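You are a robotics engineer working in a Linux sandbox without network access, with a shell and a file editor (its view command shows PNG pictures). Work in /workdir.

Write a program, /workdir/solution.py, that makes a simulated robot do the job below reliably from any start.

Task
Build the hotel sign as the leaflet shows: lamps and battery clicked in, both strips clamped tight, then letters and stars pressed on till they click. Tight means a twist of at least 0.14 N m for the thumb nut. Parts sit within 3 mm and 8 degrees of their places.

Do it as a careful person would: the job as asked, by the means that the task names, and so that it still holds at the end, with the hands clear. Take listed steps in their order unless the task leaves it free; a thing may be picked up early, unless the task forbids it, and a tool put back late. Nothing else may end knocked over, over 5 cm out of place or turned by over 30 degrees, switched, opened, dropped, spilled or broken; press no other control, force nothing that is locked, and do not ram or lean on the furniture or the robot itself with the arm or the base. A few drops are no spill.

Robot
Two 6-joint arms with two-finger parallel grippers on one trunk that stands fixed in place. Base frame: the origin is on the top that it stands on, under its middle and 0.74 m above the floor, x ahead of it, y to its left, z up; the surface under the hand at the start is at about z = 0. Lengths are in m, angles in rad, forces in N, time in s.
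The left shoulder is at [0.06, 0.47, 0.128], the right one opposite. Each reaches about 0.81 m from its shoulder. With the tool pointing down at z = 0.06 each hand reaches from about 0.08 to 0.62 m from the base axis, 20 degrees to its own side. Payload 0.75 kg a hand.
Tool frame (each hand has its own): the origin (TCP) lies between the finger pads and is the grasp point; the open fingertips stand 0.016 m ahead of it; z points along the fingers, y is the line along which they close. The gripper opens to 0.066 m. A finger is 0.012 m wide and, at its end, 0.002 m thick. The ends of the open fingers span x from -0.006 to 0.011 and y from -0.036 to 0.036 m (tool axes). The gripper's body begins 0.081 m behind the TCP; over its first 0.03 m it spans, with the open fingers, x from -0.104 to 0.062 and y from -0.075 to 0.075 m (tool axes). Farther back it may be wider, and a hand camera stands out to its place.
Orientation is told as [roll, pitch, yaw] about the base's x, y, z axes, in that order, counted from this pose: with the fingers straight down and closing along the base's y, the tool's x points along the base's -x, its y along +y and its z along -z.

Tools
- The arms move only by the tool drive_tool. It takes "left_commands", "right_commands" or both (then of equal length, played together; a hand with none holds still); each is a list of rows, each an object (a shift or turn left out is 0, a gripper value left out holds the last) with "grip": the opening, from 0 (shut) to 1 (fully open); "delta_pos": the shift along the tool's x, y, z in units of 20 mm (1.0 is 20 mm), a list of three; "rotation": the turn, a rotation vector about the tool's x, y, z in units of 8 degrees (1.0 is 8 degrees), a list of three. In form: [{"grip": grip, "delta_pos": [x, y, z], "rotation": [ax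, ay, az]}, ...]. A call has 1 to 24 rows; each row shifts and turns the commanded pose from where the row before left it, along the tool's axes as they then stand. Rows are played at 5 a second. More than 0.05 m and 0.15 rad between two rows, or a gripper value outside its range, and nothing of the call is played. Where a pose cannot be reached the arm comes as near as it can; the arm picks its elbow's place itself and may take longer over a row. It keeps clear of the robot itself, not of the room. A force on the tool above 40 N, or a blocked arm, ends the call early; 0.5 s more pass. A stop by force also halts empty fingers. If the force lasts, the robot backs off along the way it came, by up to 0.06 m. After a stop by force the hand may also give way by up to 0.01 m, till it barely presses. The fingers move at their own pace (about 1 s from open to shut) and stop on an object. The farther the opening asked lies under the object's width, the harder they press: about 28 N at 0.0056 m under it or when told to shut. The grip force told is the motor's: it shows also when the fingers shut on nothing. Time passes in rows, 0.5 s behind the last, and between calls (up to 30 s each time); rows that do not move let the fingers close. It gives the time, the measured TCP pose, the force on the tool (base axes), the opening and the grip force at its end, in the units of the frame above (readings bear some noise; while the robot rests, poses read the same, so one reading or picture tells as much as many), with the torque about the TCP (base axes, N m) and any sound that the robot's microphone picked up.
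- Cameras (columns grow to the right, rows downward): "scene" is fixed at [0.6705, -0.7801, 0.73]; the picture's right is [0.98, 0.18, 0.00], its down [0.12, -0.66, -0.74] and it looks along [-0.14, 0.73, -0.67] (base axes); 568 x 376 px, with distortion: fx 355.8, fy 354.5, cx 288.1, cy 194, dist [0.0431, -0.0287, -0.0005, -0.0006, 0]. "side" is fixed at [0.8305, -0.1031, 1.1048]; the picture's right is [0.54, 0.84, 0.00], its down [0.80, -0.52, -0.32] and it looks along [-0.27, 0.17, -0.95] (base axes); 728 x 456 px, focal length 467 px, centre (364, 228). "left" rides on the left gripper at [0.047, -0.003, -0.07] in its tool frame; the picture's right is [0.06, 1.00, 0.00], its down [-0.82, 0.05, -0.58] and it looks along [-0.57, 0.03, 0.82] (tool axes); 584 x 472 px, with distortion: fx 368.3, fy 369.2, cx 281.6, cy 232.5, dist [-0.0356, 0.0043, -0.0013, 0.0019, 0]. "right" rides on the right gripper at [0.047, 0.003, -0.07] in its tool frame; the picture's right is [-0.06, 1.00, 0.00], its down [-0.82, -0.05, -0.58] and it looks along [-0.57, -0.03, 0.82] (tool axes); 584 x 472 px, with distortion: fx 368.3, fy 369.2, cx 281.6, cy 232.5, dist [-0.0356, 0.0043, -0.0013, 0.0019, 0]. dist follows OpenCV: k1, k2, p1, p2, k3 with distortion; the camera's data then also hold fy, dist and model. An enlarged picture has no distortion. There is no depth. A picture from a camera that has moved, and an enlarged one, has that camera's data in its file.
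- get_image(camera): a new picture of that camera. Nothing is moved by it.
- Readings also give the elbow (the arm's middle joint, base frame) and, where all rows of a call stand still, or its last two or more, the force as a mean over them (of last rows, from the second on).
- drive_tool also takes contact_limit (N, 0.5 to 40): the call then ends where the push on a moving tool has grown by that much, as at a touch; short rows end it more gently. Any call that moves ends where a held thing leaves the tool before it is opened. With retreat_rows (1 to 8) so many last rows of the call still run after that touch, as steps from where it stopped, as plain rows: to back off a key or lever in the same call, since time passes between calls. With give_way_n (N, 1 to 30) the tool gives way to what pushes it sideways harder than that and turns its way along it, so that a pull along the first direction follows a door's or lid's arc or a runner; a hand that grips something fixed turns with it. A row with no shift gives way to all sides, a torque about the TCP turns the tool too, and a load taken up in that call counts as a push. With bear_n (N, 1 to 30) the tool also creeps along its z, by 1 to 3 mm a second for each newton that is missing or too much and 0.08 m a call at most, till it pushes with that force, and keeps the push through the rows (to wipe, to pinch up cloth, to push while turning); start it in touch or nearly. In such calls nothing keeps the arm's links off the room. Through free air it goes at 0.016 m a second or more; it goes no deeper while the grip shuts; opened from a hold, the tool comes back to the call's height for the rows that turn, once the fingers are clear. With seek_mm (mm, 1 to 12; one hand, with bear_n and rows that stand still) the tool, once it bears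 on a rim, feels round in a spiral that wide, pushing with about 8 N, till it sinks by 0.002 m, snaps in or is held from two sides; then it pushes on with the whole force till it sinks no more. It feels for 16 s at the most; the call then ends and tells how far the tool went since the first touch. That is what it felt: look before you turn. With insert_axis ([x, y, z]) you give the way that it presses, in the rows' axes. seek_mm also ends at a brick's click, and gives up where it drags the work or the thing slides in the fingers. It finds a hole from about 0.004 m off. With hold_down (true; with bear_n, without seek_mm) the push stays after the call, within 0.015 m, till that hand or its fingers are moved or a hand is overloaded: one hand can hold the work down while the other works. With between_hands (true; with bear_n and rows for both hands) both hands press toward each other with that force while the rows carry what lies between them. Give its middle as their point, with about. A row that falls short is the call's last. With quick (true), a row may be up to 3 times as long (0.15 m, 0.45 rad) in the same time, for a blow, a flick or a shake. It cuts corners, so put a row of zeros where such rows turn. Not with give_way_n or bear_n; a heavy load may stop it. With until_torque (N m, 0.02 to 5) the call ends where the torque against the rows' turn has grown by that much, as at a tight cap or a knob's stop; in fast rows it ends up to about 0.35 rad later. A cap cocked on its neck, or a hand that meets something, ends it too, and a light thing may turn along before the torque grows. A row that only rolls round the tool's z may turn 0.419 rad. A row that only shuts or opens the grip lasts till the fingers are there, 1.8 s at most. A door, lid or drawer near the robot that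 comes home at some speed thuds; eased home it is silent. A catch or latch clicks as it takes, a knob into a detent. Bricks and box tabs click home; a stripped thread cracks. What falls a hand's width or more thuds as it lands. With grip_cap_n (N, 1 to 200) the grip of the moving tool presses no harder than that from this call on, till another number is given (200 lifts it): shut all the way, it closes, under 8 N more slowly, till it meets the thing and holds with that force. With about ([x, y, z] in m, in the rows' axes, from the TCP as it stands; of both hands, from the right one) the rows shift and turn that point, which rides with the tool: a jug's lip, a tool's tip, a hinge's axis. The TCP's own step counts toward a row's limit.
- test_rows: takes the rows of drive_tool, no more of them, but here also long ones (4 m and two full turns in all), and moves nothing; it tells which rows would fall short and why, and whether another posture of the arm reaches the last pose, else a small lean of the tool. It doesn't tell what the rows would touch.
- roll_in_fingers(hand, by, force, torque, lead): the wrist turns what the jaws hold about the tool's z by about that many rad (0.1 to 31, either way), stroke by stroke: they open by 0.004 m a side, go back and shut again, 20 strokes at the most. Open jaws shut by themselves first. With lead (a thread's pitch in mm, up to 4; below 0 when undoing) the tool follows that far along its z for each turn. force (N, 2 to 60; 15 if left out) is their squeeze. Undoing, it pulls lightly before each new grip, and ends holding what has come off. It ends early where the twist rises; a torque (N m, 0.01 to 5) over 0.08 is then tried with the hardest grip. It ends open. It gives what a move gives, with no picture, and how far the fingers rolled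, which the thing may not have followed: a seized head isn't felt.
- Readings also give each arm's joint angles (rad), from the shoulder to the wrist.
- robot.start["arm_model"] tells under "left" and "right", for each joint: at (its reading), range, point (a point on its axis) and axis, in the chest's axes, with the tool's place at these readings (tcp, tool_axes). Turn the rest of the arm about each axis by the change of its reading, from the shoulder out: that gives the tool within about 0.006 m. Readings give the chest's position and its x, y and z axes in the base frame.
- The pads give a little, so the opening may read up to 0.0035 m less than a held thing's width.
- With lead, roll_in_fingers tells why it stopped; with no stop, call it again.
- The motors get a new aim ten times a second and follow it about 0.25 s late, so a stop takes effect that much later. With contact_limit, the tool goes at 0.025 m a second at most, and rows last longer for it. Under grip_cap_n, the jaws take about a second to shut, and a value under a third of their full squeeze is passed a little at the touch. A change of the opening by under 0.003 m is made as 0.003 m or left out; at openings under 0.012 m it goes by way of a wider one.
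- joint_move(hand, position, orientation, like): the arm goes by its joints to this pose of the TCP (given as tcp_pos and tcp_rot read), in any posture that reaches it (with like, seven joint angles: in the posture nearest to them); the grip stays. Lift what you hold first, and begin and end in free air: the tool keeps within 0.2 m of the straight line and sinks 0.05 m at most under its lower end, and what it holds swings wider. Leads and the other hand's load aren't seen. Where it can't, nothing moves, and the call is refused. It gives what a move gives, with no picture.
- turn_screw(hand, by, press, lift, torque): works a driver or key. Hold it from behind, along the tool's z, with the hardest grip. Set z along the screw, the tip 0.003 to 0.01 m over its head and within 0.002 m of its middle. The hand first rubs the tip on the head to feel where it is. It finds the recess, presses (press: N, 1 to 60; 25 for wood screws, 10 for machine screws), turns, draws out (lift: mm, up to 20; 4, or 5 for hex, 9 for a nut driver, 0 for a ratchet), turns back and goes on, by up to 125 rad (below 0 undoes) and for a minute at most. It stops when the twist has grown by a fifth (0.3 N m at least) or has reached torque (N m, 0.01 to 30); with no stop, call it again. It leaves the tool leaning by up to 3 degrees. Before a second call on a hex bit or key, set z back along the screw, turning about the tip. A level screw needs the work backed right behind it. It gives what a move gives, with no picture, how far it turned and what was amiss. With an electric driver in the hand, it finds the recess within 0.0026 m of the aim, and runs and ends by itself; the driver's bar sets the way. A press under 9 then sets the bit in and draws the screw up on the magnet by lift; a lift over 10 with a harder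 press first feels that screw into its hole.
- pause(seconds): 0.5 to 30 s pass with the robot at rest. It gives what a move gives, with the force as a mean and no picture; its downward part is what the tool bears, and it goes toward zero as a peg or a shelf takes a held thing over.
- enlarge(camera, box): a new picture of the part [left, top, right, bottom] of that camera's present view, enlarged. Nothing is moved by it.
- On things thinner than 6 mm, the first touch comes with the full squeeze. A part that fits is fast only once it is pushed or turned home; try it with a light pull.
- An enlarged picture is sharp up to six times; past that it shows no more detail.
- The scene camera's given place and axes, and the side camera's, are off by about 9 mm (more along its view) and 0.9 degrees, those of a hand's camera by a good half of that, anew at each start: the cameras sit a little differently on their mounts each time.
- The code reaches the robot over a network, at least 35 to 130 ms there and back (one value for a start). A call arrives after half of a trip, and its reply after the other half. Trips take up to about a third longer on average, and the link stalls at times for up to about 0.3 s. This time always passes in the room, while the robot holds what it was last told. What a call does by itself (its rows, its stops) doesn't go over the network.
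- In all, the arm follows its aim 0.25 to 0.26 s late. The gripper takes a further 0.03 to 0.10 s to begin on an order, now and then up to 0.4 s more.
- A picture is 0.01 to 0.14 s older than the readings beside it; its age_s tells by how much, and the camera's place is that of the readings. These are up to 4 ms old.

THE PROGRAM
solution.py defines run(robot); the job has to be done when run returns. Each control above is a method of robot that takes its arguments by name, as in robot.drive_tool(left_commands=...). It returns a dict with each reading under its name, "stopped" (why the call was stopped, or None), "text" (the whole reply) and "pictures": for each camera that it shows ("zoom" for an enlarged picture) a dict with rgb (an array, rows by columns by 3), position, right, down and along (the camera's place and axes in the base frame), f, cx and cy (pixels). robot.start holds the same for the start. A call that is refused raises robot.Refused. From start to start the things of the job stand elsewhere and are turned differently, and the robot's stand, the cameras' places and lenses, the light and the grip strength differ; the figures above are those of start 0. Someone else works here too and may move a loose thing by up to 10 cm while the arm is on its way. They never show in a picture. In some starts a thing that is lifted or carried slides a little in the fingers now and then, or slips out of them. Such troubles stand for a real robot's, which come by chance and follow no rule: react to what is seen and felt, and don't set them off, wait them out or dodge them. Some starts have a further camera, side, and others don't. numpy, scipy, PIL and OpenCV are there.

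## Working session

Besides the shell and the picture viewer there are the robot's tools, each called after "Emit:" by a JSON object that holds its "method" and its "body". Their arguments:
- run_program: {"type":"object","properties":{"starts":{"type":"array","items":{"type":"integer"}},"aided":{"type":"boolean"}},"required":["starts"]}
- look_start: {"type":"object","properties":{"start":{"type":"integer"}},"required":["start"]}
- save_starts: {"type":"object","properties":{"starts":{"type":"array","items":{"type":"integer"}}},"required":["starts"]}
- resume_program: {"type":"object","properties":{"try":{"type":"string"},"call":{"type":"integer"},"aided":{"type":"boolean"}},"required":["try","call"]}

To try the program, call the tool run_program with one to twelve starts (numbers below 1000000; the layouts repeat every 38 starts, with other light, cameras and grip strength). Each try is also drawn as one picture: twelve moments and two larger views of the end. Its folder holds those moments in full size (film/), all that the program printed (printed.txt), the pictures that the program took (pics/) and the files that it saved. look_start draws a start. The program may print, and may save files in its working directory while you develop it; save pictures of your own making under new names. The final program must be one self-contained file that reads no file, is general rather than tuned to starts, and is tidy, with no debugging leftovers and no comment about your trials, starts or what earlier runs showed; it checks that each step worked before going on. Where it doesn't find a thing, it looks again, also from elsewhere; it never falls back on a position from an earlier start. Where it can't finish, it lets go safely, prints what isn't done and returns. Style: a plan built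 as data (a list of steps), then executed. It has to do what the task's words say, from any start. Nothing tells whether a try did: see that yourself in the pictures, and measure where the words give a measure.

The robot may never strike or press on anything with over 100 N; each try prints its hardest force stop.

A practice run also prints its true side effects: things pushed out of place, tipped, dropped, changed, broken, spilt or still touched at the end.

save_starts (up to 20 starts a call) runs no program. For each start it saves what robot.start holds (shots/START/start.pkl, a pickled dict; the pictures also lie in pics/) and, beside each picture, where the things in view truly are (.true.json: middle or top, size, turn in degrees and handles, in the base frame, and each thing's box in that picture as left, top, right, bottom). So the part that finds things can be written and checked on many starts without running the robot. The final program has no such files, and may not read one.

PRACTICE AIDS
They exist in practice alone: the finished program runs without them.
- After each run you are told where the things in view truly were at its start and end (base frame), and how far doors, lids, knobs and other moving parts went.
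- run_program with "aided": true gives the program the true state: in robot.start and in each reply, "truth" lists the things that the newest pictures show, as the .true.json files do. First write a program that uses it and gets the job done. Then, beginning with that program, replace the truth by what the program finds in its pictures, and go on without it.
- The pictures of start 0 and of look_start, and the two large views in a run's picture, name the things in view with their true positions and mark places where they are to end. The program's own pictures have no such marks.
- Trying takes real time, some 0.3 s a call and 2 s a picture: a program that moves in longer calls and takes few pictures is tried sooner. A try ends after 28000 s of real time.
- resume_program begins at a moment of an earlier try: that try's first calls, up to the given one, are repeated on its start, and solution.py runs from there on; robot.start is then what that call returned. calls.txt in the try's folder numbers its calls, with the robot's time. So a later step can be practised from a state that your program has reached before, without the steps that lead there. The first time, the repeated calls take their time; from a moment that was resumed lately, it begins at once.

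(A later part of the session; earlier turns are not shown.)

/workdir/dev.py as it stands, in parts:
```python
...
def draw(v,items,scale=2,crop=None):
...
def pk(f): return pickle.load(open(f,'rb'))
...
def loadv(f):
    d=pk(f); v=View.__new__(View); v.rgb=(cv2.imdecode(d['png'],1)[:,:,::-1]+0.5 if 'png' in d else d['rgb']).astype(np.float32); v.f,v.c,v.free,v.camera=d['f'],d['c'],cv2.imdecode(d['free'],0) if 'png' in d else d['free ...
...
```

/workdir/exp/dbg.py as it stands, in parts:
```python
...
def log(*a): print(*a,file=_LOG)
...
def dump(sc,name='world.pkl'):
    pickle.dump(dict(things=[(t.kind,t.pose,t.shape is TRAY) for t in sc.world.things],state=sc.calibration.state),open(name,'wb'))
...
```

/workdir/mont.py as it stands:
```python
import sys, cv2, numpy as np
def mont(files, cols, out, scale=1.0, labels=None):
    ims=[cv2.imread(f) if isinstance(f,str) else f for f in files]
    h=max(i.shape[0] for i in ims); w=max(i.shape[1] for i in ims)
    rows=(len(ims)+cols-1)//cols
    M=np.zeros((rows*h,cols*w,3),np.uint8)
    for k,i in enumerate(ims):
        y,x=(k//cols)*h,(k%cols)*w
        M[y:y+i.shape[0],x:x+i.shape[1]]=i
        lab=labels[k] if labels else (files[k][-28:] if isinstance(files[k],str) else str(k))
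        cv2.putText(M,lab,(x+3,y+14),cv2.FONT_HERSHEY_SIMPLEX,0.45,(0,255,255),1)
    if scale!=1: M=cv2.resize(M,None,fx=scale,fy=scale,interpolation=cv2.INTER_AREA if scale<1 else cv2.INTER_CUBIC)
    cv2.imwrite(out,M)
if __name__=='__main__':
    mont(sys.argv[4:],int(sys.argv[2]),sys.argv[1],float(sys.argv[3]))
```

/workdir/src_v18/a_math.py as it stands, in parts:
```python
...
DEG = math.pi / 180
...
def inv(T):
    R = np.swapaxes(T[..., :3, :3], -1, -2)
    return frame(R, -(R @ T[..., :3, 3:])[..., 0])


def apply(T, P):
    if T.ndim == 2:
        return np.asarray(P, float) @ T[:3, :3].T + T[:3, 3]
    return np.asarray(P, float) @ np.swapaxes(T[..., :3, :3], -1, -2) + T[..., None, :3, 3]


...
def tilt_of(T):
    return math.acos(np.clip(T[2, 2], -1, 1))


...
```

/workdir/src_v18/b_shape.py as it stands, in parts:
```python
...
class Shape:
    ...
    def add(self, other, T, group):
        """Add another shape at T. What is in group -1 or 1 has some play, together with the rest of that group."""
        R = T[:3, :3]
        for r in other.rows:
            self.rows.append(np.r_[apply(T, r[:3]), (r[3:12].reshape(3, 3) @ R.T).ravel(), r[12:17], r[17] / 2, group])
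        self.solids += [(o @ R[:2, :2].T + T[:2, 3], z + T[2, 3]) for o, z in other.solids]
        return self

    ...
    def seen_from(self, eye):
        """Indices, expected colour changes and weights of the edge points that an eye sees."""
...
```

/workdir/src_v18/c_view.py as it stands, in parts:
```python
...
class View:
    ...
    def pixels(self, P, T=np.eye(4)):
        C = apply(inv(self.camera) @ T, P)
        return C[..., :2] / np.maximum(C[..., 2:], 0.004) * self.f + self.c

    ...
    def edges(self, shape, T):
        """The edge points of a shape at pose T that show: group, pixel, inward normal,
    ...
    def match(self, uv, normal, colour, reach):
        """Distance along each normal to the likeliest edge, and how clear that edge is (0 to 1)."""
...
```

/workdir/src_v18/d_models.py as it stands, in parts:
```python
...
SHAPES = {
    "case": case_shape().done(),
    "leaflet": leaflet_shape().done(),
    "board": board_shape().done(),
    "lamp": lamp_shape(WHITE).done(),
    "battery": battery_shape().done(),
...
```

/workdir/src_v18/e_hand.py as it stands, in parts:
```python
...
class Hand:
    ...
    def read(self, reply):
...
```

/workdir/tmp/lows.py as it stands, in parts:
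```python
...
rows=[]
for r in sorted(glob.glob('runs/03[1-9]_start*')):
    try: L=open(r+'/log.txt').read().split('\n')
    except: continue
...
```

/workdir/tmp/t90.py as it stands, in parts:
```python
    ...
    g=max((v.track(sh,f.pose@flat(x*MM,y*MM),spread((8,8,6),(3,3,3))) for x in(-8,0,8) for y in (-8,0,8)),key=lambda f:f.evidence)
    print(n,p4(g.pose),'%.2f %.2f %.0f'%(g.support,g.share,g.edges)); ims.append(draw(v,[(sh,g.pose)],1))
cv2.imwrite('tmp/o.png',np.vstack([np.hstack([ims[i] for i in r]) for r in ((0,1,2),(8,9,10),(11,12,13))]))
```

View /workdir/tmp/o.png

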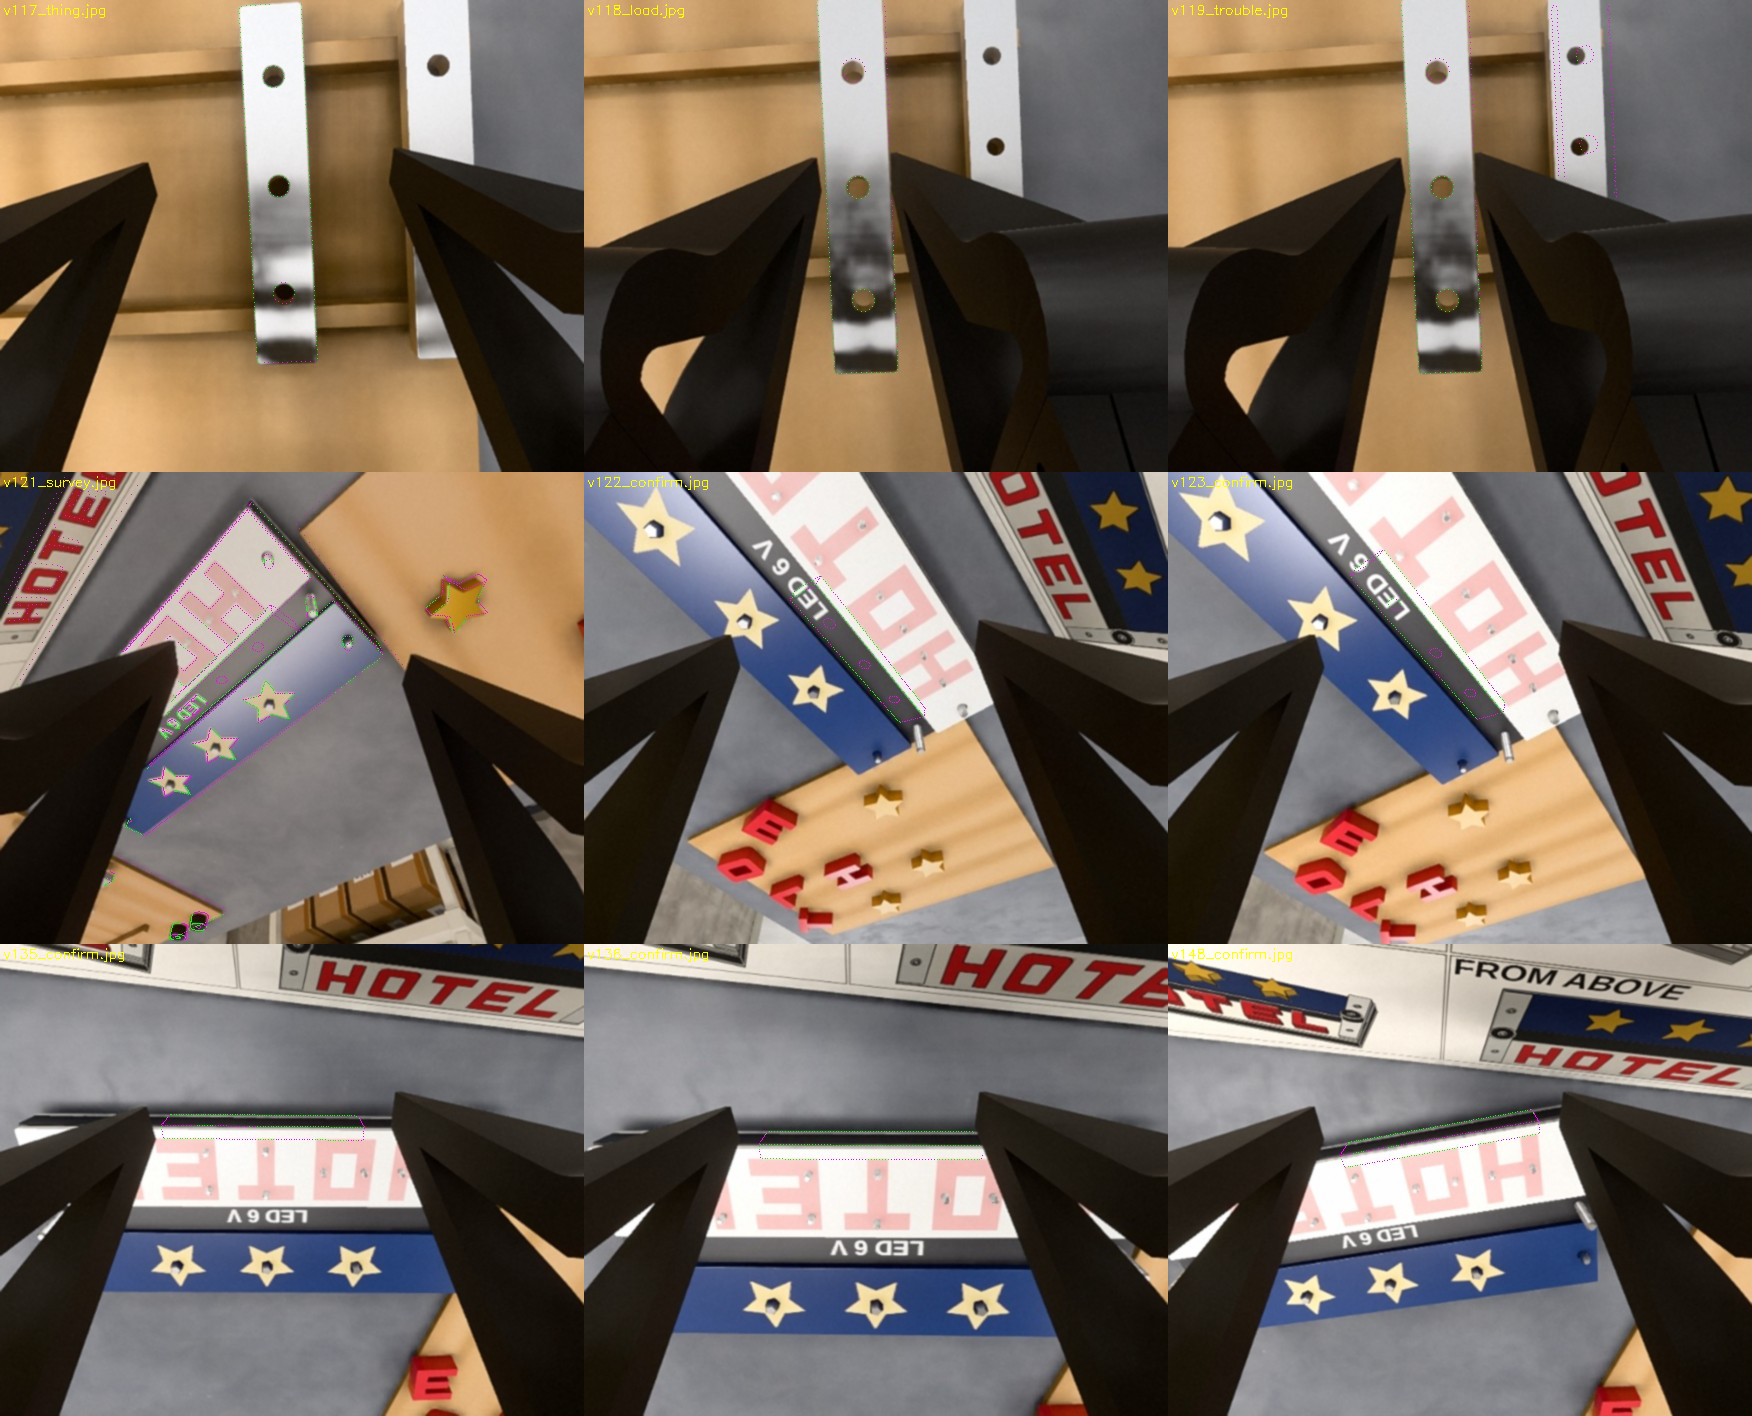

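```bash
cd /workdir; export PYTHONPATH=$PYTHONPATH:.:tmp; cat > tmp/bal.py <<'E'
from dev import *
import re
def bal(v,shape,T):
    g,uv,n,col,w,J=v.edges(shape,T)
    if len(uv)<12: return 0,0,0,0
    gap,clear=v.match(uv,n,col,2); found=clear*np.exp(-0.5*gap**2)
    index,_,_=shape.seen_from(apply(inv(T),v.camera[:3,3]))
    s=(J[:,:3]**2); s/=s.sum(1,keepdims=True)
    return (w@found/w.sum(),*[(w*s[:,k])@found/max(w@s[:,k],1e-9) for k in (0,1)],(w@s[:,0])/w.sum())
rows=[]
for r in sorted(glob.glob('runs/03[1-9]_start*')+glob.glob('runs/04*_start*')):
    try: L=open(r+'/log.txt').read().split('\n')
    except: continue
    kind=None
    for l in L:
        m=re.match(r'  route ([a-zA-Z ]+?) \[',l)
        if m: kind=m[1]
        m=re.match(r'  confirm ([a-zA-Z ]+?) True (\S+) (\[.*\]) (v\d+)',l)
        if m: k,tag,vn=m[1],'confirm',m[4]
        else:
            m=re.match(r'  thing (\S+) .* (v\d+)$',l)
            if not m: continue
            k,tag,vn=kind,'thing',m[2]
        f=f'{r}/{vn}_{tag}.pkl'
        try: v,ps=loadv(f)
        except Exception as e: continue
        rows.append((k,tag,r[5:],vn,*bal(v,SHAPES[k],ps[0]),tilt_of(ps[0])/DEG))
pickle.dump(rows,open('tmp/bal.pkl','wb'))
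for k in sorted({r[0] for r in rows}):
    x=[r for r in rows if r[0]==k]; print(k,len(x),SHAPES[k].high*1000)
    for r in sorted(x,key=lambda r:min(r[5:7]))[:16 if k=='bar' else 7]: print('   ',*r[1:4],np.array(r[4:]))
E
time python3 tmp/bal.py
```

```text
E 360 [17. 20.]
    confirm 035_start53 v013 [0.56 0.38 0.65 0.29 0.8 ]
    thing 032_start39 v303 [0.62 0.63 0.61 0.37 1.75]
    thing 032_start39 v301 [0.63 0.63 0.63 0.37 1.46]
    thing 041_start115 v287 [0.64 0.65 0.63 0.36 0.63]
    thing 032_start39 v302 [ 0.67  0.73  0.63  0.41 11.89]
    thing 035_start47 v279 [0.7  0.79 0.64 0.29 0.67]
    thing 031_start59 v298 [0.69 0.65 0.71 0.36 0.42]
H 217 [17. 20.]
    thing 033_start39 v099 [0.66 0.72 0.56 0.61 0.3 ]
    thing 037_start55 v226 [0.66 0.65 0.7  0.68 0.45]
    thing 033_start70 v112 [  0.7    0.66   0.75   0.61 179.54]
    thing 031_start59 v261 [0.77 0.81 0.67 0.64 0.93]
    thing 031_start59 v262 [0.75 0.78 0.68 0.64 1.09]
    thing 038_start87 v210 [0.71 0.68 0.81 0.72 0.47]
    confirm 032_start39 v244 [0.75 0.79 0.68 0.62 1.05]
L 266 [17. 20.]
    confirm 033_start40 v105 [ 0.59  0.43  0.15  0.22 94.66]
    confirm 033_start40 v110 [ 0.57  0.43  0.16  0.23 94.55]
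    confirm 033_start40 v128 [ 0.65  0.36  0.22  0.32 87.42]
    confirm 033_start40 v119 [ 0.65  0.36  0.23  0.32 87.35]
    confirm 032_start39 v326 [ 0.76  0.49  0.29  0.35 90.04]
    confirm 032_start39 v394 [ 0.72  0.58  0.31  0.27 68.09]
    thing 032_start39 v328 [ 0.59  0.45  0.73  0.58 91.84]
O 184 [17. 20.]
    confirm 038_start64 v022 [0.65 0.69 0.61 0.53 0.2 ]
    confirm 038_start61 v022 [0.71 0.62 0.83 0.53 0.57]
    thing 031_start59 v275 [0.71 0.64 0.82 0.52 0.33]
    confirm 033_start74 v021 [0.7  0.64 0.78 0.53 0.37]
    thing 032_start74 v217 [0.73 0.64 0.83 0.54 0.61]
    confirm 032_start74 v021 [0.7  0.65 0.77 0.53 0.49]
    confirm 037_start54 v021 [0.73 0.78 0.67 0.55 0.6 ]
T 204 [17. 20.]
    confirm 035_start53 v491 [  0.46   0.18   0.32   0.13 102.6 ]
    confirm 035_start53 v208 [  0.46   0.18   0.33   0.13 102.31]
    confirm 035_start53 v1073 [  0.46   0.19   0.33   0.13 102.46]
    confirm 035_start53 v828 [  0.46   0.2    0.34   0.14 102.51]
    confirm 035_start53 v365 [  0.47   0.23   0.37   0.15 102.22]
    thing 033_start73 v118 [ 0.57  0.56  0.66  0.48 89.23]
    thing 033_start73 v126 [ 0.66  0.56  0.83  0.43 89.68]
bar 404 [10. 58.]
    confirm 041_start110 v148 [ 0.61  0.67  0.03  0.12 91.93]
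    confirm 041_start110 v135 [ 0.62  0.66  0.05  0.11 91.3 ]
    confirm 041_start110 v149 [ 0.62  0.67  0.06  0.11 93.88]
    confirm 041_start110 v136 [ 0.74  0.76  0.07  0.14 93.07]
    confirm 041_start110 v123 [ 0.6   0.72  0.16  0.49 20.44]
    confirm 041_start110 v122 [ 0.57  0.66  0.26  0.49 20.51]
    confirm 035_start53 v117 [ 0.48  0.51  0.38  0.78 22.41]
    confirm 035_start53 v052 [ 0.71  0.8   0.45  0.65 24.47]
    thing 041_start90 v118 [0.78 0.84 0.54 0.81 0.3 ]
    thing 039_start91 v119 [0.85 0.91 0.55 0.81 0.78]
    thing 039_start82 v119 [0.87 0.93 0.59 0.81 9.87]
    thing 035_start44 v135 [0.87 0.93 0.59 0.8  8.43]
    thing 041_start110 v117 [0.86 0.92 0.61 0.79 0.68]
    thing 037_start54 v151 [0.73 0.76 0.62 0.8  0.24]
    confirm 031_start51 v147 [0.69 0.62 0.91 0.71 0.59]
    confirm 031_start67 v138 [0.69 0.63 0.87 0.67 0.86]
battery 252 [28. 14.]
    confirm 035_start53 v026 [ 0.69  0.06  0.05  0.15 88.16]
    thing 033_start70 v096 [ 0.75  0.93  0.57  0.43 90.  ]
    thing 033_start70 v079 [ 0.64  0.89  0.59  0.03 89.7 ]
    thing 033_start39 v073 [ 0.69  0.6   0.81  0.24 89.25]
    thing 041_start115 v097 [0.74 0.86 0.61 0.45 7.25]
    thing 033_start74 v070 [ 0.75  0.61  0.82  0.33 88.9 ]
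    thing 033_start39 v088 [ 0.75  0.95  0.63  0.05 89.36]
board 2 [150. 125.]
    confirm 033_start40 v070 [0.64 0.77 0.48 0.35 0.28]
    confirm 032_start67 v035 [0.81 0.75 0.83 0.3  0.1 ]
lamp 936 [21.  9.]
    confirm 033_start74 v032 [  0.71   0.43   0.13   0.21 104.66]
    confirm 035_start53 v028 [ 0.62  0.29  0.16  0.17 89.3 ]
    confirm 033_start74 v039 [ 0.59  0.32  0.72  0.33 15.36]
    confirm 033_start74 v038 [ 0.57  0.34  0.7   0.37 15.46]
    confirm 035_start53 v047 [ 0.58  0.38  0.69  0.28 14.82]
    thing 033_start40 v025 [ 0.56  0.76  0.46  0.28 88.79]
    thing 033_start39 v037 [ 0.63  0.9   0.49  0.27 90.06]
letter strip 159 [141.  25.]
    thing 035_start49 v165 [0.82 0.71 0.88 0.32 4.9 ]
    thing 032_start40 v087 [0.82 0.78 0.84 0.29 0.54]
    thing 035_start49 v166 [0.86 0.79 0.91 0.29 9.16]
    thing 032_start75 v081 [ 0.88  0.98  0.81  0.34 16.08]
    thing 035_start42 v093 [0.87 0.94 0.82 0.39 3.64]
    thing 032_start75 v086 [0.9  0.84 0.98 0.33 9.38]
    thing 032_start75 v085 [ 0.9   0.97  0.85  0.34 12.72]
nut 303 [10.9 10.9]
    thing 039_start83 v205 [0.65 0.74 0.57 0.44 0.73]
    thing 037_start54 v199 [0.69 0.59 0.78 0.49 0.78]
    thing 037_start53 v163 [0.69 0.64 0.74 0.35 0.9 ]
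    thing 032_start70 v176 [0.79 0.9  0.66 0.55 1.21]
    thing 038_start64 v233 [0.73 0.69 0.77 0.48 0.94]
    thing 038_start76 v161 [0.7  0.69 0.71 0.49 0.34]
    thing 038_start76 v162 [0.7  0.7  0.7  0.5  0.03]
star 808 [18.07 19.  ]
    thing 033_start70 v047 [ 0.65  0.47  0.75  0.22 90.23]
    confirm 033_start40 v059 [ 0.69  0.52  0.6   0.26 90.09]
    thing 041_start106 v362 [0.61 0.7  0.52 0.5  9.5 ]
    confirm 041_start110 v390 [ 0.69  0.54  0.61  0.2  90.49]
    thing 037_start60 v281 [0.7  0.59 0.8  0.51 0.41]
    thing 037_start60 v295 [0.71 0.61 0.8  0.51 0.39]
    thing 033_start74 v058 [  0.67   0.73   0.61   0.49 178.84]
star strip 129 [141.  25.]
    thing 032_start40 v098 [0.86 0.71 0.91 0.23 0.6 ]
    thing 032_start40 v101 [0.86 0.76 0.93 0.14 0.41]
    thing 032_start40 v102 [0.89 0.81 0.96 0.1  0.44]
    thing 031_start63 v109 [0.89 0.84 0.91 0.27 0.63]
    thing 031_start59 v146 [0.91 0.85 0.95 0.2  0.5 ]
    confirm 032_start39 v128 [0.88 0.92 0.86 0.27 0.23]
    thing 032_start40 v099 [0.92 0.86 0.95 0.21 0.1 ]
real	0m48.520s
user	0m43.950s
sys	0m2.370s
```

```bash
cd /workdir; export PYTHONPATH=$PYTHONPATH:.:tmp; cat > tmp/bal2.py <<'E'
from dev import *
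def bal(v,shape,T):
    g,uv,n,col,w,J=v.edges(shape,T)
    if len(uv)<12: return 0,0
    gap,clear=v.match(uv,n,col,2); found=clear*np.exp(-0.5*gap**2)
    return w@found/w.sum(), np.linalg.eigvals(np.linalg.solve(n.T*w@n,n.T*(w*found)@n)).real.min()
rows=[]
for k,tag,r,vn,*x in pk('tmp/bal.pkl'):
    if x[0]>0.85 and min(x[1:3])>0.7: continue
    v,ps=loadv(f'runs/{r}/{vn}_{tag}.pkl'); rows.append((k,tag,r,vn,*bal(v,SHAPES[k],ps[0]),x[-1],ps[0]))
rows.sort(key=lambda r:r[5]); ims=[]
for r in rows[:70]: print(*r[:4],np.array(r[4:7]))
seen=set()
for r in rows:
    key=(r[0],r[2],tuple((r[7][:2,3]/0.02).round()))
    if key in seen: continue
    seen.add(key)
    v,ps=loadv(f'runs/{r[2]}/{r[3]}_{r[1]}.pkl'); c=v.pixels(np.zeros(3),ps[0]); R=130 if r[0] in('bar','board') else 65
    im=draw(v,[(SHAPES[r[0]],ps[0])],260/(2*R)*1 if R==130 else 2,(*c,R)); im=cv2.resize(im,(260,260))
    cv2.putText(im,'%s %s %s'%(r[0],r[2][:3]+r[2][9:],r[3]),(2,12),0,0.45,(0,255,255),1); cv2.putText(im,'%.2f %.2f'%r[4:6],(2,28),0,0.45,(0,255,255),1); ims.append(im)
    if len(ims)==28: break
cv2.imwrite('tmp/o.png',np.vstack([np.hstack(ims[i:i+7]) for i in range(0,28,7)]))
E
time python3 tmp/bal2.py
```

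```text
bar confirm 041_start110 v148 [ 0.61  0.03 91.93]
bar confirm 041_start110 v135 [ 0.62  0.05 91.3 ]
battery confirm 035_start53 v026 [ 0.69  0.05 88.16]
bar confirm 041_start110 v149 [ 0.62  0.06 93.88]
bar confirm 041_start110 v136 [ 0.74  0.07 93.07]
bar confirm 041_start110 v123 [ 0.6   0.15 20.44]
bar confirm 041_start110 v122 [ 0.57  0.22 20.51]
lamp confirm 035_start53 v028 [ 0.62  0.27 89.3 ]
T confirm 035_start53 v491 [  0.46   0.27 102.6 ]
T confirm 035_start53 v208 [  0.46   0.27 102.31]
T confirm 035_start53 v1073 [  0.46   0.28 102.46]
T confirm 035_start53 v828 [  0.46   0.29 102.51]
T confirm 035_start53 v365 [  0.47   0.31 102.22]
lamp confirm 033_start74 v039 [ 0.59  0.32 15.36]
L confirm 033_start40 v119 [ 0.65  0.33 87.35]
L confirm 033_start40 v128 [ 0.65  0.33 87.42]
lamp confirm 033_start74 v038 [ 0.57  0.34 15.46]
E confirm 035_start53 v013 [0.56 0.37 0.8 ]
lamp confirm 035_start53 v047 [ 0.58  0.37 14.82]
L confirm 033_start40 v105 [ 0.59  0.39 94.66]
L confirm 033_start40 v110 [ 0.57  0.4  94.55]
bar confirm 035_start53 v052 [ 0.71  0.4  24.47]
bar confirm 035_start53 v117 [ 0.48  0.4  22.41]
lamp confirm 033_start74 v032 [  0.71   0.41 104.66]
L thing 032_start39 v328 [ 0.59  0.44 91.84]
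lamp thing 033_start40 v025 [ 0.56  0.45 88.79]
L confirm 032_start39 v326 [ 0.76  0.45 90.04]
lamp thing 033_start67 v025 [ 0.66  0.48 89.97]
star thing 033_start70 v047 [ 0.65  0.49 90.23]
lamp thing 033_start39 v037 [ 0.63  0.49 90.06]
star thing 041_start106 v362 [0.61 0.49 9.5 ]
star confirm 033_start40 v059 [ 0.69  0.51 90.09]
bar thing 041_start90 v118 [0.78 0.52 0.3 ]
nut thing 038_start76 v161 [0.7  0.54 0.34]
bar thing 039_start91 v119 [0.85 0.54 0.78]
star confirm 041_start110 v390 [ 0.69  0.55 90.49]
board confirm 033_start40 v070 [0.64 0.55 0.28]
nut thing 039_start83 v205 [0.65 0.55 0.73]
T thing 033_start73 v118 [ 0.57  0.56 89.23]
L thing 032_start39 v327 [ 0.66  0.56 92.26]
T thing 033_start73 v126 [ 0.66  0.56 89.68]
L thing 032_start39 v494 [0.64 0.56 0.31]
L thing 033_start67 v116 [ 0.71  0.57 90.59]
battery thing 033_start70 v096 [ 0.75  0.57 90.  ]
lamp thing 033_start73 v032 [ 0.67  0.57 90.11]
H thing 033_start39 v099 [0.66 0.57 0.3 ]
L confirm 032_start39 v394 [ 0.72  0.57 68.09]
star confirm 041_start110 v391 [ 0.71  0.58 80.34]
nut thing 037_start54 v199 [0.69 0.58 0.78]
star confirm 031_start70 v313 [0.68 0.58 0.68]
star thing 037_start60 v281 [0.7  0.59 0.41]
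battery thing 033_start70 v079 [ 0.64  0.59 89.7 ]
L thing 033_start67 v098 [0.67 0.59 0.7 ]
L thing 032_start39 v331 [0.63 0.6  0.86]
bar thing 037_start54 v151 [0.73 0.6  0.24]
L thing 032_start39 v498 [0.62 0.6  5.72]
L thing 032_start39 v496 [0.65 0.6  0.47]
bar thing 039_start82 v119 [0.87 0.6  9.87]
nut thing 038_start76 v162 [0.7  0.6  0.03]
L thing 032_start39 v495 [0.64 0.6  0.29]
E thing 033_start74 v110 [ 0.7   0.6  89.45]
O confirm 038_start64 v022 [0.65 0.6  0.2 ]
star thing 037_start60 v295 [0.71 0.6  0.39]
bar thing 039_start85 v146 [0.84 0.6  0.29]
battery thing 033_start39 v073 [ 0.69  0.6  89.25]
lamp thing 033_start74 v027 [ 0.74  0.61 89.85]
star confirm 031_start70 v219 [0.66 0.61 0.44]
star thing 038_start62 v331 [0.69 0.61 0.84]
L thing 033_start67 v110 [  0.67   0.61 178.28]
battery thing 033_start74 v070 [ 0.75  0.61 88.9 ]
real	0m14.239s
user	0m13.770s
sys	0m0.483s
```

View /workdir/tmp/o.png

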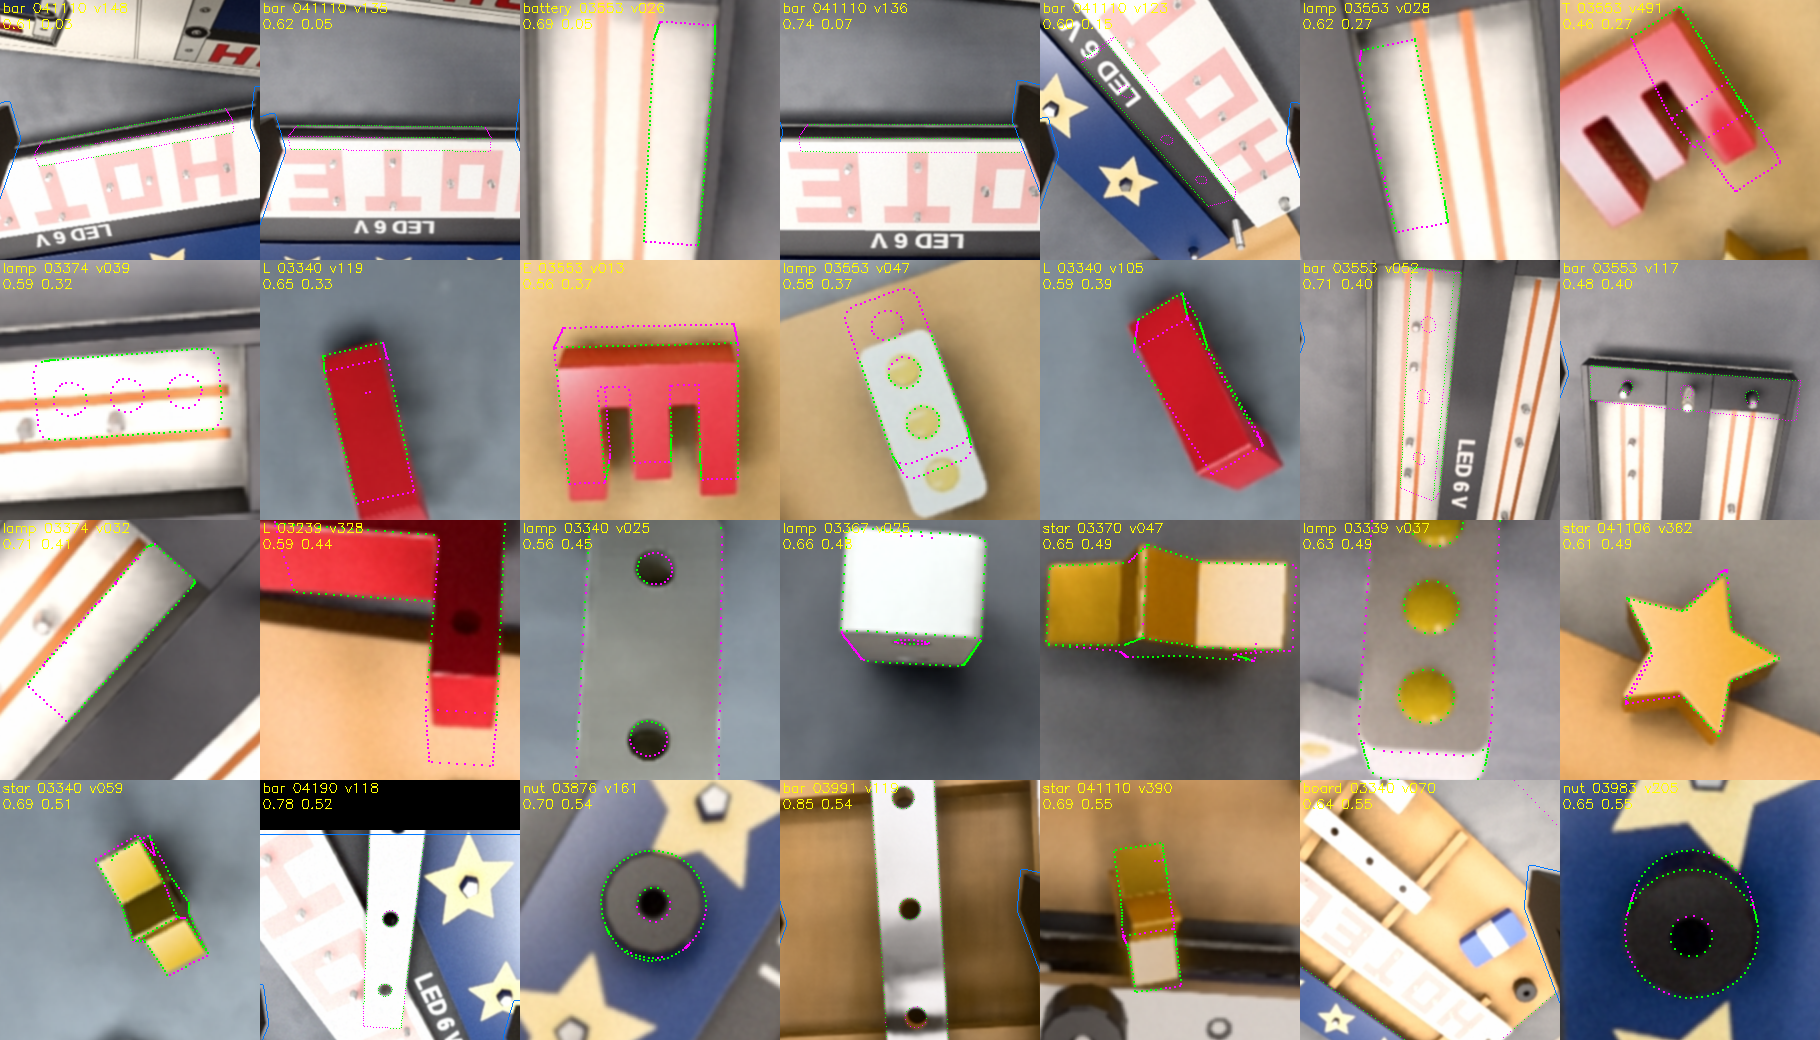

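```bash
cd /workdir; export PYTHONPATH=$PYTHONPATH:.:tmp; grep -n "check_load" src/*.py; grep -n "Fit(" src/*.py; awk '/STEP 7 /,/STEP 8 /' runs/041_start115/log.txt | grep -v "^     [lr] \(jump\|inch\|glide\|grip\)" | cut -c1-230
```

```text
src/i_build.py:47:    def check_load(self, hand):
src/i_build.py:53:        self.check_load(hand)
src/i_build.py:132:        self.check_load(hand)
src/i_build.py:154:        self.check_load(hand)
src/c_view.py:111:                return Fit(T, cov)
src/c_view.py:123:        return Fit(T, np.linalg.inv(info)[:6, :6], weight @ found / edges, edges / max(whole, 1), edges)
STEP 7 click in the battery call 225 t 273.3 cpu 58 MB 245
  route battery [ 608 -228    5   63    1] ('right', 'lean', 16, 'open', 66, 'tip', [0, -1, 6], 'elbow 0.69')
  thing 0.73 [ 611.9 -238.9    5.5   61.6    0.1] change [-8.1 -8.1  0.2  0.7 -0.2 -1.1] v070
  route battery [ 612 -239    6   62    0] ('right', 'lean', 15, 'open', 66, 'tip', [0, -1, 6], 'elbow 0.69')
  thing 0.70 [ 612.3 -238.3    5.5   61.6    0.1] change [ 0.8 -0.1 -0.   0.   0.2  0. ] v071
  thing 0.68 [ 612.3 -238.7    6.6   61.4    2.1] change [-0.4 -0.2  1.1  2.  -0.3 -0.1] v072
  load 0.85 K [ 2.7  0.  21.2] v073
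  onward 0.5 ([436, -69, 6, 100, 0], 'SEAT', 'lean', 13, 'elbow 1.10') tip [-0.   0.1  5.9] firm [0.3]
  sight 0.75 rel [-2.7  9.4 61.7  2.3  1.  -0.1] K [ 2.2  0.  21.5] case 0.79 [391.  -13.    0.  -80.5   0. ] v074
  sight 0.88 rel [ 0.1 -1.  22.4  0.2  0.1 -0.3] K [ 2.3 -0.  21.4] case 0.69 [390.8 -13.5   0.  -80.4   0.1] v075
  sight 0.81 rel [-1.3  0.2 11.8  0.2  0.2 -0.2] K [ 2.3 -0.  21.3] case 0.67 [390.4 -13.2  -0.2 -80.5   0.1] v076
  sight 0.81 rel [ 0.9  0.6 11.4  0.4 -0.2  0.2] K [ 2.4 -0.  21.3] case 0.68 [390.3 -13.8   0.2 -80.4   0.1] v077
  sight 0.85 rel [ 0.8 -1.  11.9  0.1 -0.4 -0. ] K [ 2.3 -0.1 21.4] case 0.66 [390.1 -13.7   0.2 -80.4   0.1] v078
     r sink #248 t 298.2 tip [435.9 -69.1  17.5] dq [ 0 12  2 -4 -5  2] lag [ 0  2 -3 -1  0  3] F [-2.7 -2.2  7.4] Mz 0.03 w 55.2 29.0  
  sight 0.76 rel [0.1 0.4 5.1 4.  0.1 0.1] K [ 0.8 -0.1 21.7] case 0.66 [390.  -13.9  -0.1 -80.5   0.1] v079
     r bear #250 t 300.1 tip [436.1 -68.8  18. ] dq [ 0  0  0  0 -2  0] lag [0 5 6 7 4 0] F [ 4.4  6.1 13.9] Mz -0.13 w 55.2 29.4  
     r bear #251 t 301.6 tip [436.  -68.9  17.4] dq [ 0  0  2  0 -2 -2] lag [ 4 20  2 16  6  1] F [ 1.4  0.6 15. ] Mz -0.08 w 55.2 29.3  
     r bear #252 t 303.2 tip [436.1 -69.   17.4] dq [-1  0  0  2  0 -2] lag [ 3 42  9 24  7  4] F [-1.7 -3.5 21.4] Mz 0.04 w 55.2 28.9  
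     r bear #253 t 305.3 tip [436.  -68.8  18. ] dq [ 1 -1  0 -2  0  2] lag [  0 -14  -3   0   3   2] F [3.6 5.3 7. ] Mz -0.14 w 55.2 28.8  
  sight 0.80 rel [ 0.2  0.7  4.6  5.2 -0.1  0.2] K [ 0.6 -0.1 21.9] case 0.67 [390.2 -13.7   0.1 -80.5   0.1] v080
     r sink #255 t 307.0 tip [436.4 -68.5  24.7] dq [  0 -16   7  -1  -5   0] lag [  0 -47 -10   1   8   2] F [ 6.5  8.2 -3.4] Mz 0.03 w 55.2 28.5  
  sight 0.82 rel [ 0.6  0.2 10.8  5.1 -0.6  0.2] K [ 0.5 -0.1 22.1] case 0.67 [390.1 -13.9   0.1 -80.4   0.1] v081
  sight 0.81 rel [ 0.8  1.  25.4  0.4 -0.   0. ] K [ 0.5 -0.1 22.1] case 0.70 [390.1 -13.6   0.1 -80.5   0.2] v082
  sight 0.85 rel [ 1.4 -0.4 12.2 -5.3  0.1  0. ] K [ 2.3 -0.1 21.3] case 0.69 [390.  -14.1   0.1 -80.3   0.1] v083
  sight 0.89 rel [-0.1 -0.3 11.6 -5.9  0.6  0.1] K [ 2.4 -0.1 21.2] case 0.67 [390.5 -13.9  -0.3 -80.3   0.1] v084
  sight 0.89 rel [ 1.3 -0.5 11.6 -6.1  0.2  0.1] K [ 2.4 -0.1 21.2] case 0.68 [390.5 -13.8  -0.1 -80.4   0.1] v085
  sight 0.86 rel [ 0.1  0.4 11.2 -5.6  0.5 -0. ] K [ 2.4 -0.1 21.2] case 0.67 [390.6 -13.6   0.1 -80.3   0.1] v086
  sight 0.87 rel [ 0.3 -1.4 11.9 -6.8  0.5 -0.1] K [ 2.5 -0.  21.2] case 0.68 [390.7 -13.7   0.  -80.4   0.1] v087
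  sight 0.89 rel [ 0.8 -0.7 11.6 -6.3  0.3 -0.1] K [ 2.4 -0.  21.2] case 0.67 [390.6 -14.2  -0.2 -80.4   0.1] v088
     r sink #271 t 319.4 tip [433.7 -69.5  18.6] dq [2 8 1 0 4 2] lag [ -2   6  -4   5   1 -10] F [-1.3 -1.2  6.8] Mz -0.14 w 55.2 28.9  
  sight 0.75 rel [ 0.1  1.4  5.3 -5.2  0.9 -0.1] K [ 2.3 -0.1 21.2] case 0.66 [390.6 -14.2   0.4 -80.5   0.1] v089
     r bear #273 t 321.3 tip [434.4 -70.6  15.7] dq [-2  2  4 -2 -7  3] lag [ 2  2  3 12  9 -3] F [ 5.7  5.9 10.7] Mz -0.1 w 55.2 28.8  
     r bear #274 t 323.0 tip [434.6 -70.5  15.5] dq [-2  0  0  6 -2  0] lag [ 1 22  8 18  4 -6] F [ 0.6 -1.  15. ] Mz -0.04 w 55.2 29.0  
     r bear #275 t 324.6 tip [434.6 -70.3  14.8] dq [-2  2 -2  7  0 -5] lag [-1 43 16 22  9 -3] F [-2.2 -4.6 19.9] Mz 0.12 w 55.2 28.4  
     r bear #276 t 326.3 tip [433.7 -70.3  10.5] dq [ 0  9 -3  5  2 -7] lag [-5 61 29 26 16  7] F [ 1.2  2.9 29.5] Mz 0.25 w 55.2 29.4  
     r bear #277 t 327.9 tip [434.3 -69.8   8.9] dq [  0   0   8  -5 -16  14] lag [ 4 78 37 30 14  6] F [ 6.9  4.9 35.4] Mz 0.06 w 55.2 29.2  
     r bear #278 t 330.6 tip [434.8 -70.5   9.3] dq [  2   0   0 -11   3  10] lag [  3 -16  -1  -5   0  -8] F [1.4 0.2 2.5] Mz 0.04 w 55.2 29.1  
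  sight 0.74 rel [ 0.   1.8 -2.3 -1.4  0.3 -0.2] K [ 1.6 -0.1 20.8] case 0.66 [391.1 -14.9  -0.1 -80.5   0.2] v090
  laid rel [ 0.1  1.5  0.3 -0.7 -0.2 -0.1] case 0.80 [390.6 -15.3  -0.  -80.4   0.1] v091
!!! TROUBLE in see_laid the battery hasn't come down on its seat v092
   case 0.75 [390.8 -15.3   0.  -80.4   0.1] err [-0.2 -0.   0.4 -2.   2.3 -0.9] v093
  shots v094
  route battery [432 -71   4  99   2] ('right', 'lean', 6, 'open', 66, 'tip', [0, 0, 6], 'elbow 0.99')
  thing 0.64 [435.6 -69.9   7.1  99.4   8.1] change [  0.6  -3.2   3.1 -10.    0.2  -0. ] v095
  route battery [436 -70   7  99   8] ('right', 'lean', 8, 'open', 66, 'tip', [0, 0, 5], 'elbow 1.01')
  thing 0.62 [431.6 -70.    7.5  99.7   0.2] change [0.5 3.9 1.  7.9 0.2 0.3] v096
  thing 0.54 [434.7 -69.6   6.6  99.6   7.2] change [-0.2 -3.2 -1.  -7.   0.  -0. ] v097
  load 0.61 K [ 3.9 -0.1 21.3] v098
  onward 0.6 ([436, -71, 6, -80, 0], 'SEAT', 'lean', -7, 'elbow 0.96') tip [-0.1 -0.8  5.7] firm [0.3]
  sight 0.79 rel [  3.3 -15.   63.5  -1.2  -0.7  -2.7] K [ 3.9 -0.1 21.3] case 0.83 [393.9 -14.4   0.2 -78.6   0.3] v099
  sight 0.87 rel [ 0.6 -3.3 24.3 -0.  -0.   0. ] K [ 3.9 -0.1 21.4] case 0.80 [394.9 -14.3   0.2 -78.6   0.2] v100
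  sight 0.78 rel [ 1.4 -1.3 10.6 -0.1 -0.2  0.1] K [ 3.8 -0.1 21.3] case 0.76 [395.  -14.    0.2 -78.4   0.2] v101
  sight 0.79 rel [-2.1  1.8 10.6  0.7  0.9  0.1] K [ 3.7 -0.1 21.5] case 0.79 [395.1 -13.9  -0.1 -78.4   0.1] v102
  sight 0.77 rel [-0.9  1.4 10.6  0.5  0.7  0.2] K [ 3.8 -0.  21.4] case 0.79 [395.1 -13.8   0.3 -78.4   0.1] v103
  sight 0.77 rel [-0.8  0.9 10.8  0.2  0.6  0.2] K [ 4.  -0.1 21.3] case 0.78 [395.2 -13.9   0.1 -78.4   0.1] v104
     r sink #320 t 373.3 tip [440.8 -68.6  16.6] dq [ 0 10  2 -2  2  2] lag [  0   5 -16  -1   8   4] F [-7.2 -9.5  3.4] Mz 0.01 w 55.2 28.6  
  sight 0.79 rel [ 0.1 -0.1  5.3  0.1  0.   0.1] K [ 3.7 -0.1 21.4] case 0.76 [395.3 -14.3  -0.2 -78.5   0.1] v105
     r bear #322 t 375.2 tip [441.6 -67.7  16.7] dq [ 0  0  2  0 -7  0] lag [0 6 4 2 8 0] F [ 4.   4.  10.5] Mz 0.0 w 55.2 28.5  
     r bear #323 t 376.9 tip [441.7 -67.6  16.7] dq [ 0  2 -4  0  4  0] lag [-1 30  2  6  7  0] F [-5.8 -6.6 14.4] Mz 0.0 w 55.2 28.8  
     r bear #324 t 378.6 tip [441.9 -68.1  15.6] dq [-2  2  0  3  0 -4] lag [ 0 54 10  7 20  3] F [ 4.   3.8 22.9] Mz 0.04 w 55.2 28.7  
     r bear #325 t 380.8 tip [441.6 -68.7  16.1] dq [ 0 -2  2 -1  1  4] lag [  1 -13  -4  -2   0  -1] F [-1.8 -1.8  0.5] Mz 0.0 w 55.2 28.9  
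  sight 0.79 rel [0.2 0.7 4.1 0.6 0.  0.2] K [ 3.6 -0.1 21.4] case 0.76 [395.5 -14.6   0.  -78.6   0.1] v106
     r sink #327 t 382.6 tip [440.6 -68.9  16.2] dq [ 0 -3  5  3 -1  0] lag [  1 -60  -9  -5   1  -1] F [10.8 13.  -6.2] Mz 0.0 w 55.2 29.4  
  sight 0.78 rel [0.1 0.7 4.4 0.4 0.1 0.2] K [ 3.6 -0.1 21.3] case 0.76 [394.7 -14.7   0.  -78.8   0.1] v107
  sight 0.76 rel [ 1.4 -0.   9.  -0.3 -0.4  0.4] K [ 3.7 -0.1 21.3] case 0.78 [394.5 -15.    0.1 -78.9   0. ] v108
  sight 0.87 rel [-1.9  3.3 12.6  0.1  0.3  0.1] K [ 3.8 -0.1 21.2] case 0.81 [394.8 -15.5  -0.  -79.    0.1] v109
  sight 0.85 rel [-1.7  3.  13.3 -0.2  0.2 -0.1] K [ 4.  -0.1 21. ] case 0.81 [394.8 -15.5   0.1 -79.    0.1] v110
  sight 0.87 rel [ 0.2  1.5 14.2 -0.4 -0.3  0.1] K [ 3.8 -0.1 21.2] case 0.80 [394.8 -15.6   0.3 -79.    0.1] v111
  sight 0.79 rel [-1.1  2.  15.7 -1.1  0.1 -0.1] K [ 4.6 -0.1 20.4] case 0.81 [394.9 -15.7   0.1 -78.9   0. ] v112
  sight 0.81 rel [-0.5  3.2 13.  -0.9  0.2 -0.1] K [ 4.7 -0.1 20.3] case 0.82 [394.2 -15.4  -0.1 -79.    0.2] v113
     r sink #341 t 393.4 tip [443.6 -69.3  18. ] dq [ 0 10  1 -3 -4  0] lag [ 1  9  3  0 -1  1] F [ -8.6 -10.1   8.5] Mz 0.01 w 55.2 28.8  
  sight 0.75 rel [ 0.5  2.9  6.4 -0.5 -0.1 -0.1] K [ 4.2 -0.1 20.6] case 0.80 [394.8 -15.2   0.1 -79.    0.1] v114
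     r bear #343 t 395.4 tip [443.2 -69.5  16.9] dq [ 0  2 -1  1  2  0] lag [ 0  4  7  1 -1  0] F [-2.8 -3.4 10.1] Mz 0.03 w 55.2 28.2  
     r bear #344 t 397.0 tip [443.4 -69.4  17.2] dq [ 0 -2  3 -1 -4  0] lag [  0 -16   1   0  -1   1] F [6.  5.9 9.3] Mz 0.05 w 55.2 29.2  
  sight 0.75 rel [ 0.4  3.   6.3 -0.4 -0.  -0.1] K [ 4.1 -0.1 20.7] case 0.80 [394.8 -15.3  -0.1 -79.    0. ] v115
     r sink #346 t 398.7 tip [442.5 -69.4  20.2] dq [ 1 -5  0  1  6  0] lag [ -1 -54   1  -1  -7   1] F [ 8.  10.1 -1.6] Mz 0.06 w 55.2 28.7  
  sight 0.75 rel [ 0.6  2.5  7.9 -0.3  0.  -0.2] K [ 4.  -0.1 20.9] case 0.79 [394.4 -15.2   0.2 -78.9   0.1] v116
  sight 0.79 rel [ 1.7 -1.   8.  -0.7 -0.3 -0. ] K [ 3.7 -0.1 21.2] case 0.77 [394.6 -15.3  -0.1 -79.    0.1] v117
  sight 0.79 rel [-0.1  0.2 11.3 -0.6  0.  -0. ] K [ 3.6 -0.1 21.3] case 0.78 [395.  -15.6   0.1 -79.    0. ] v118
  sight 0.87 rel [-2.6  2.1 15.5 -0.6  0.4 -0. ] K [ 3.8 -0.1 21.2] case 0.80 [394.9 -15.5   0.  -79.    0. ] v119
  sight 0.88 rel [-0.4  1.6 14.  -0.6 -0.1  0.2] K [ 3.8 -0.1 21.2] case 0.80 [394.5 -15.2   0.1 -78.9   0.1] v120
  sight 0.87 rel [-0.4  1.5 14.  -0.6 -0.1 -0.3] K [ 3.8 -0.1 21.2] case 0.80 [394.8 -15.3   0.1 -78.9   0.1] v121
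  sight 0.87 rel [-0.5  1.4 14.  -0.6 -0.1 -0. ] K [ 3.8 -0.1 21.2] case 0.80 [394.7 -15.6  -0.1 -79.    0.1] v122
     r sink #360 t 409.3 tip [440.4 -69.6  16.9] dq [-1 18 -4  5  1 -6] lag [ 1  3 -9  1  5  0] F [-6.7 -7.6  4.8] Mz 0.03 w 55.2 28.4  
  sight 0.79 rel [ 0.1  0.   5.4 -1.  -0.4  0.2] K [ 3.5 -0.1 21.3] case 0.76 [395.2 -15.2  -0.2 -79.    0. ] v123
     r bear #362 t 411.2 tip [440.5 -68.7  17.2] dq [ 0  0  0  2 -3  2] lag [ 0  6  6  0  4 -2] F [ 3.9  5.1 10.5] Mz -0.11 w 55.2 28.9  
     r bear #363 t 412.9 tip [440.9 -69.   14.9] dq [ 0  7 -5 -2  3 -2] lag [ 4 22  7  6  2  1] F [-5.4 -7.4 14.9] Mz 0.02 w 55.2 28.5  
     r bear #364 t 414.7 tip [441.  -68.8  13.8] dq [ 0  3 -2  0  0  0] lag [-2 45 25  7  3 -1] F [ 2.8  3.2 24.2] Mz -0.05 w 55.2 28.3  
     r bear #365 t 416.4 tip [440.6 -68.8   9.9] dq [-2  7  0  7 -3 -3] lag [ 1 55 31  3 -2  3] F [ 1.8  2.4 31.4] Mz 0.01 w 55.2 28.9  [('heard', 'snap')]
     r bear #366 t 418.8 tip [440.4 -69.6  10.4] dq [ 0 -2  2 -2  2  2] lag [  0 -13  -3   2  -2  -2] F [4.2 4.2 6.1] Mz 0.02 w 55.2 28.9  
  KEPT battery [62.  35.   6.2  0.   0. ] v124
STEP 8 lay on the letter strip call 368 t 421.4 cpu 76 MB 245
```

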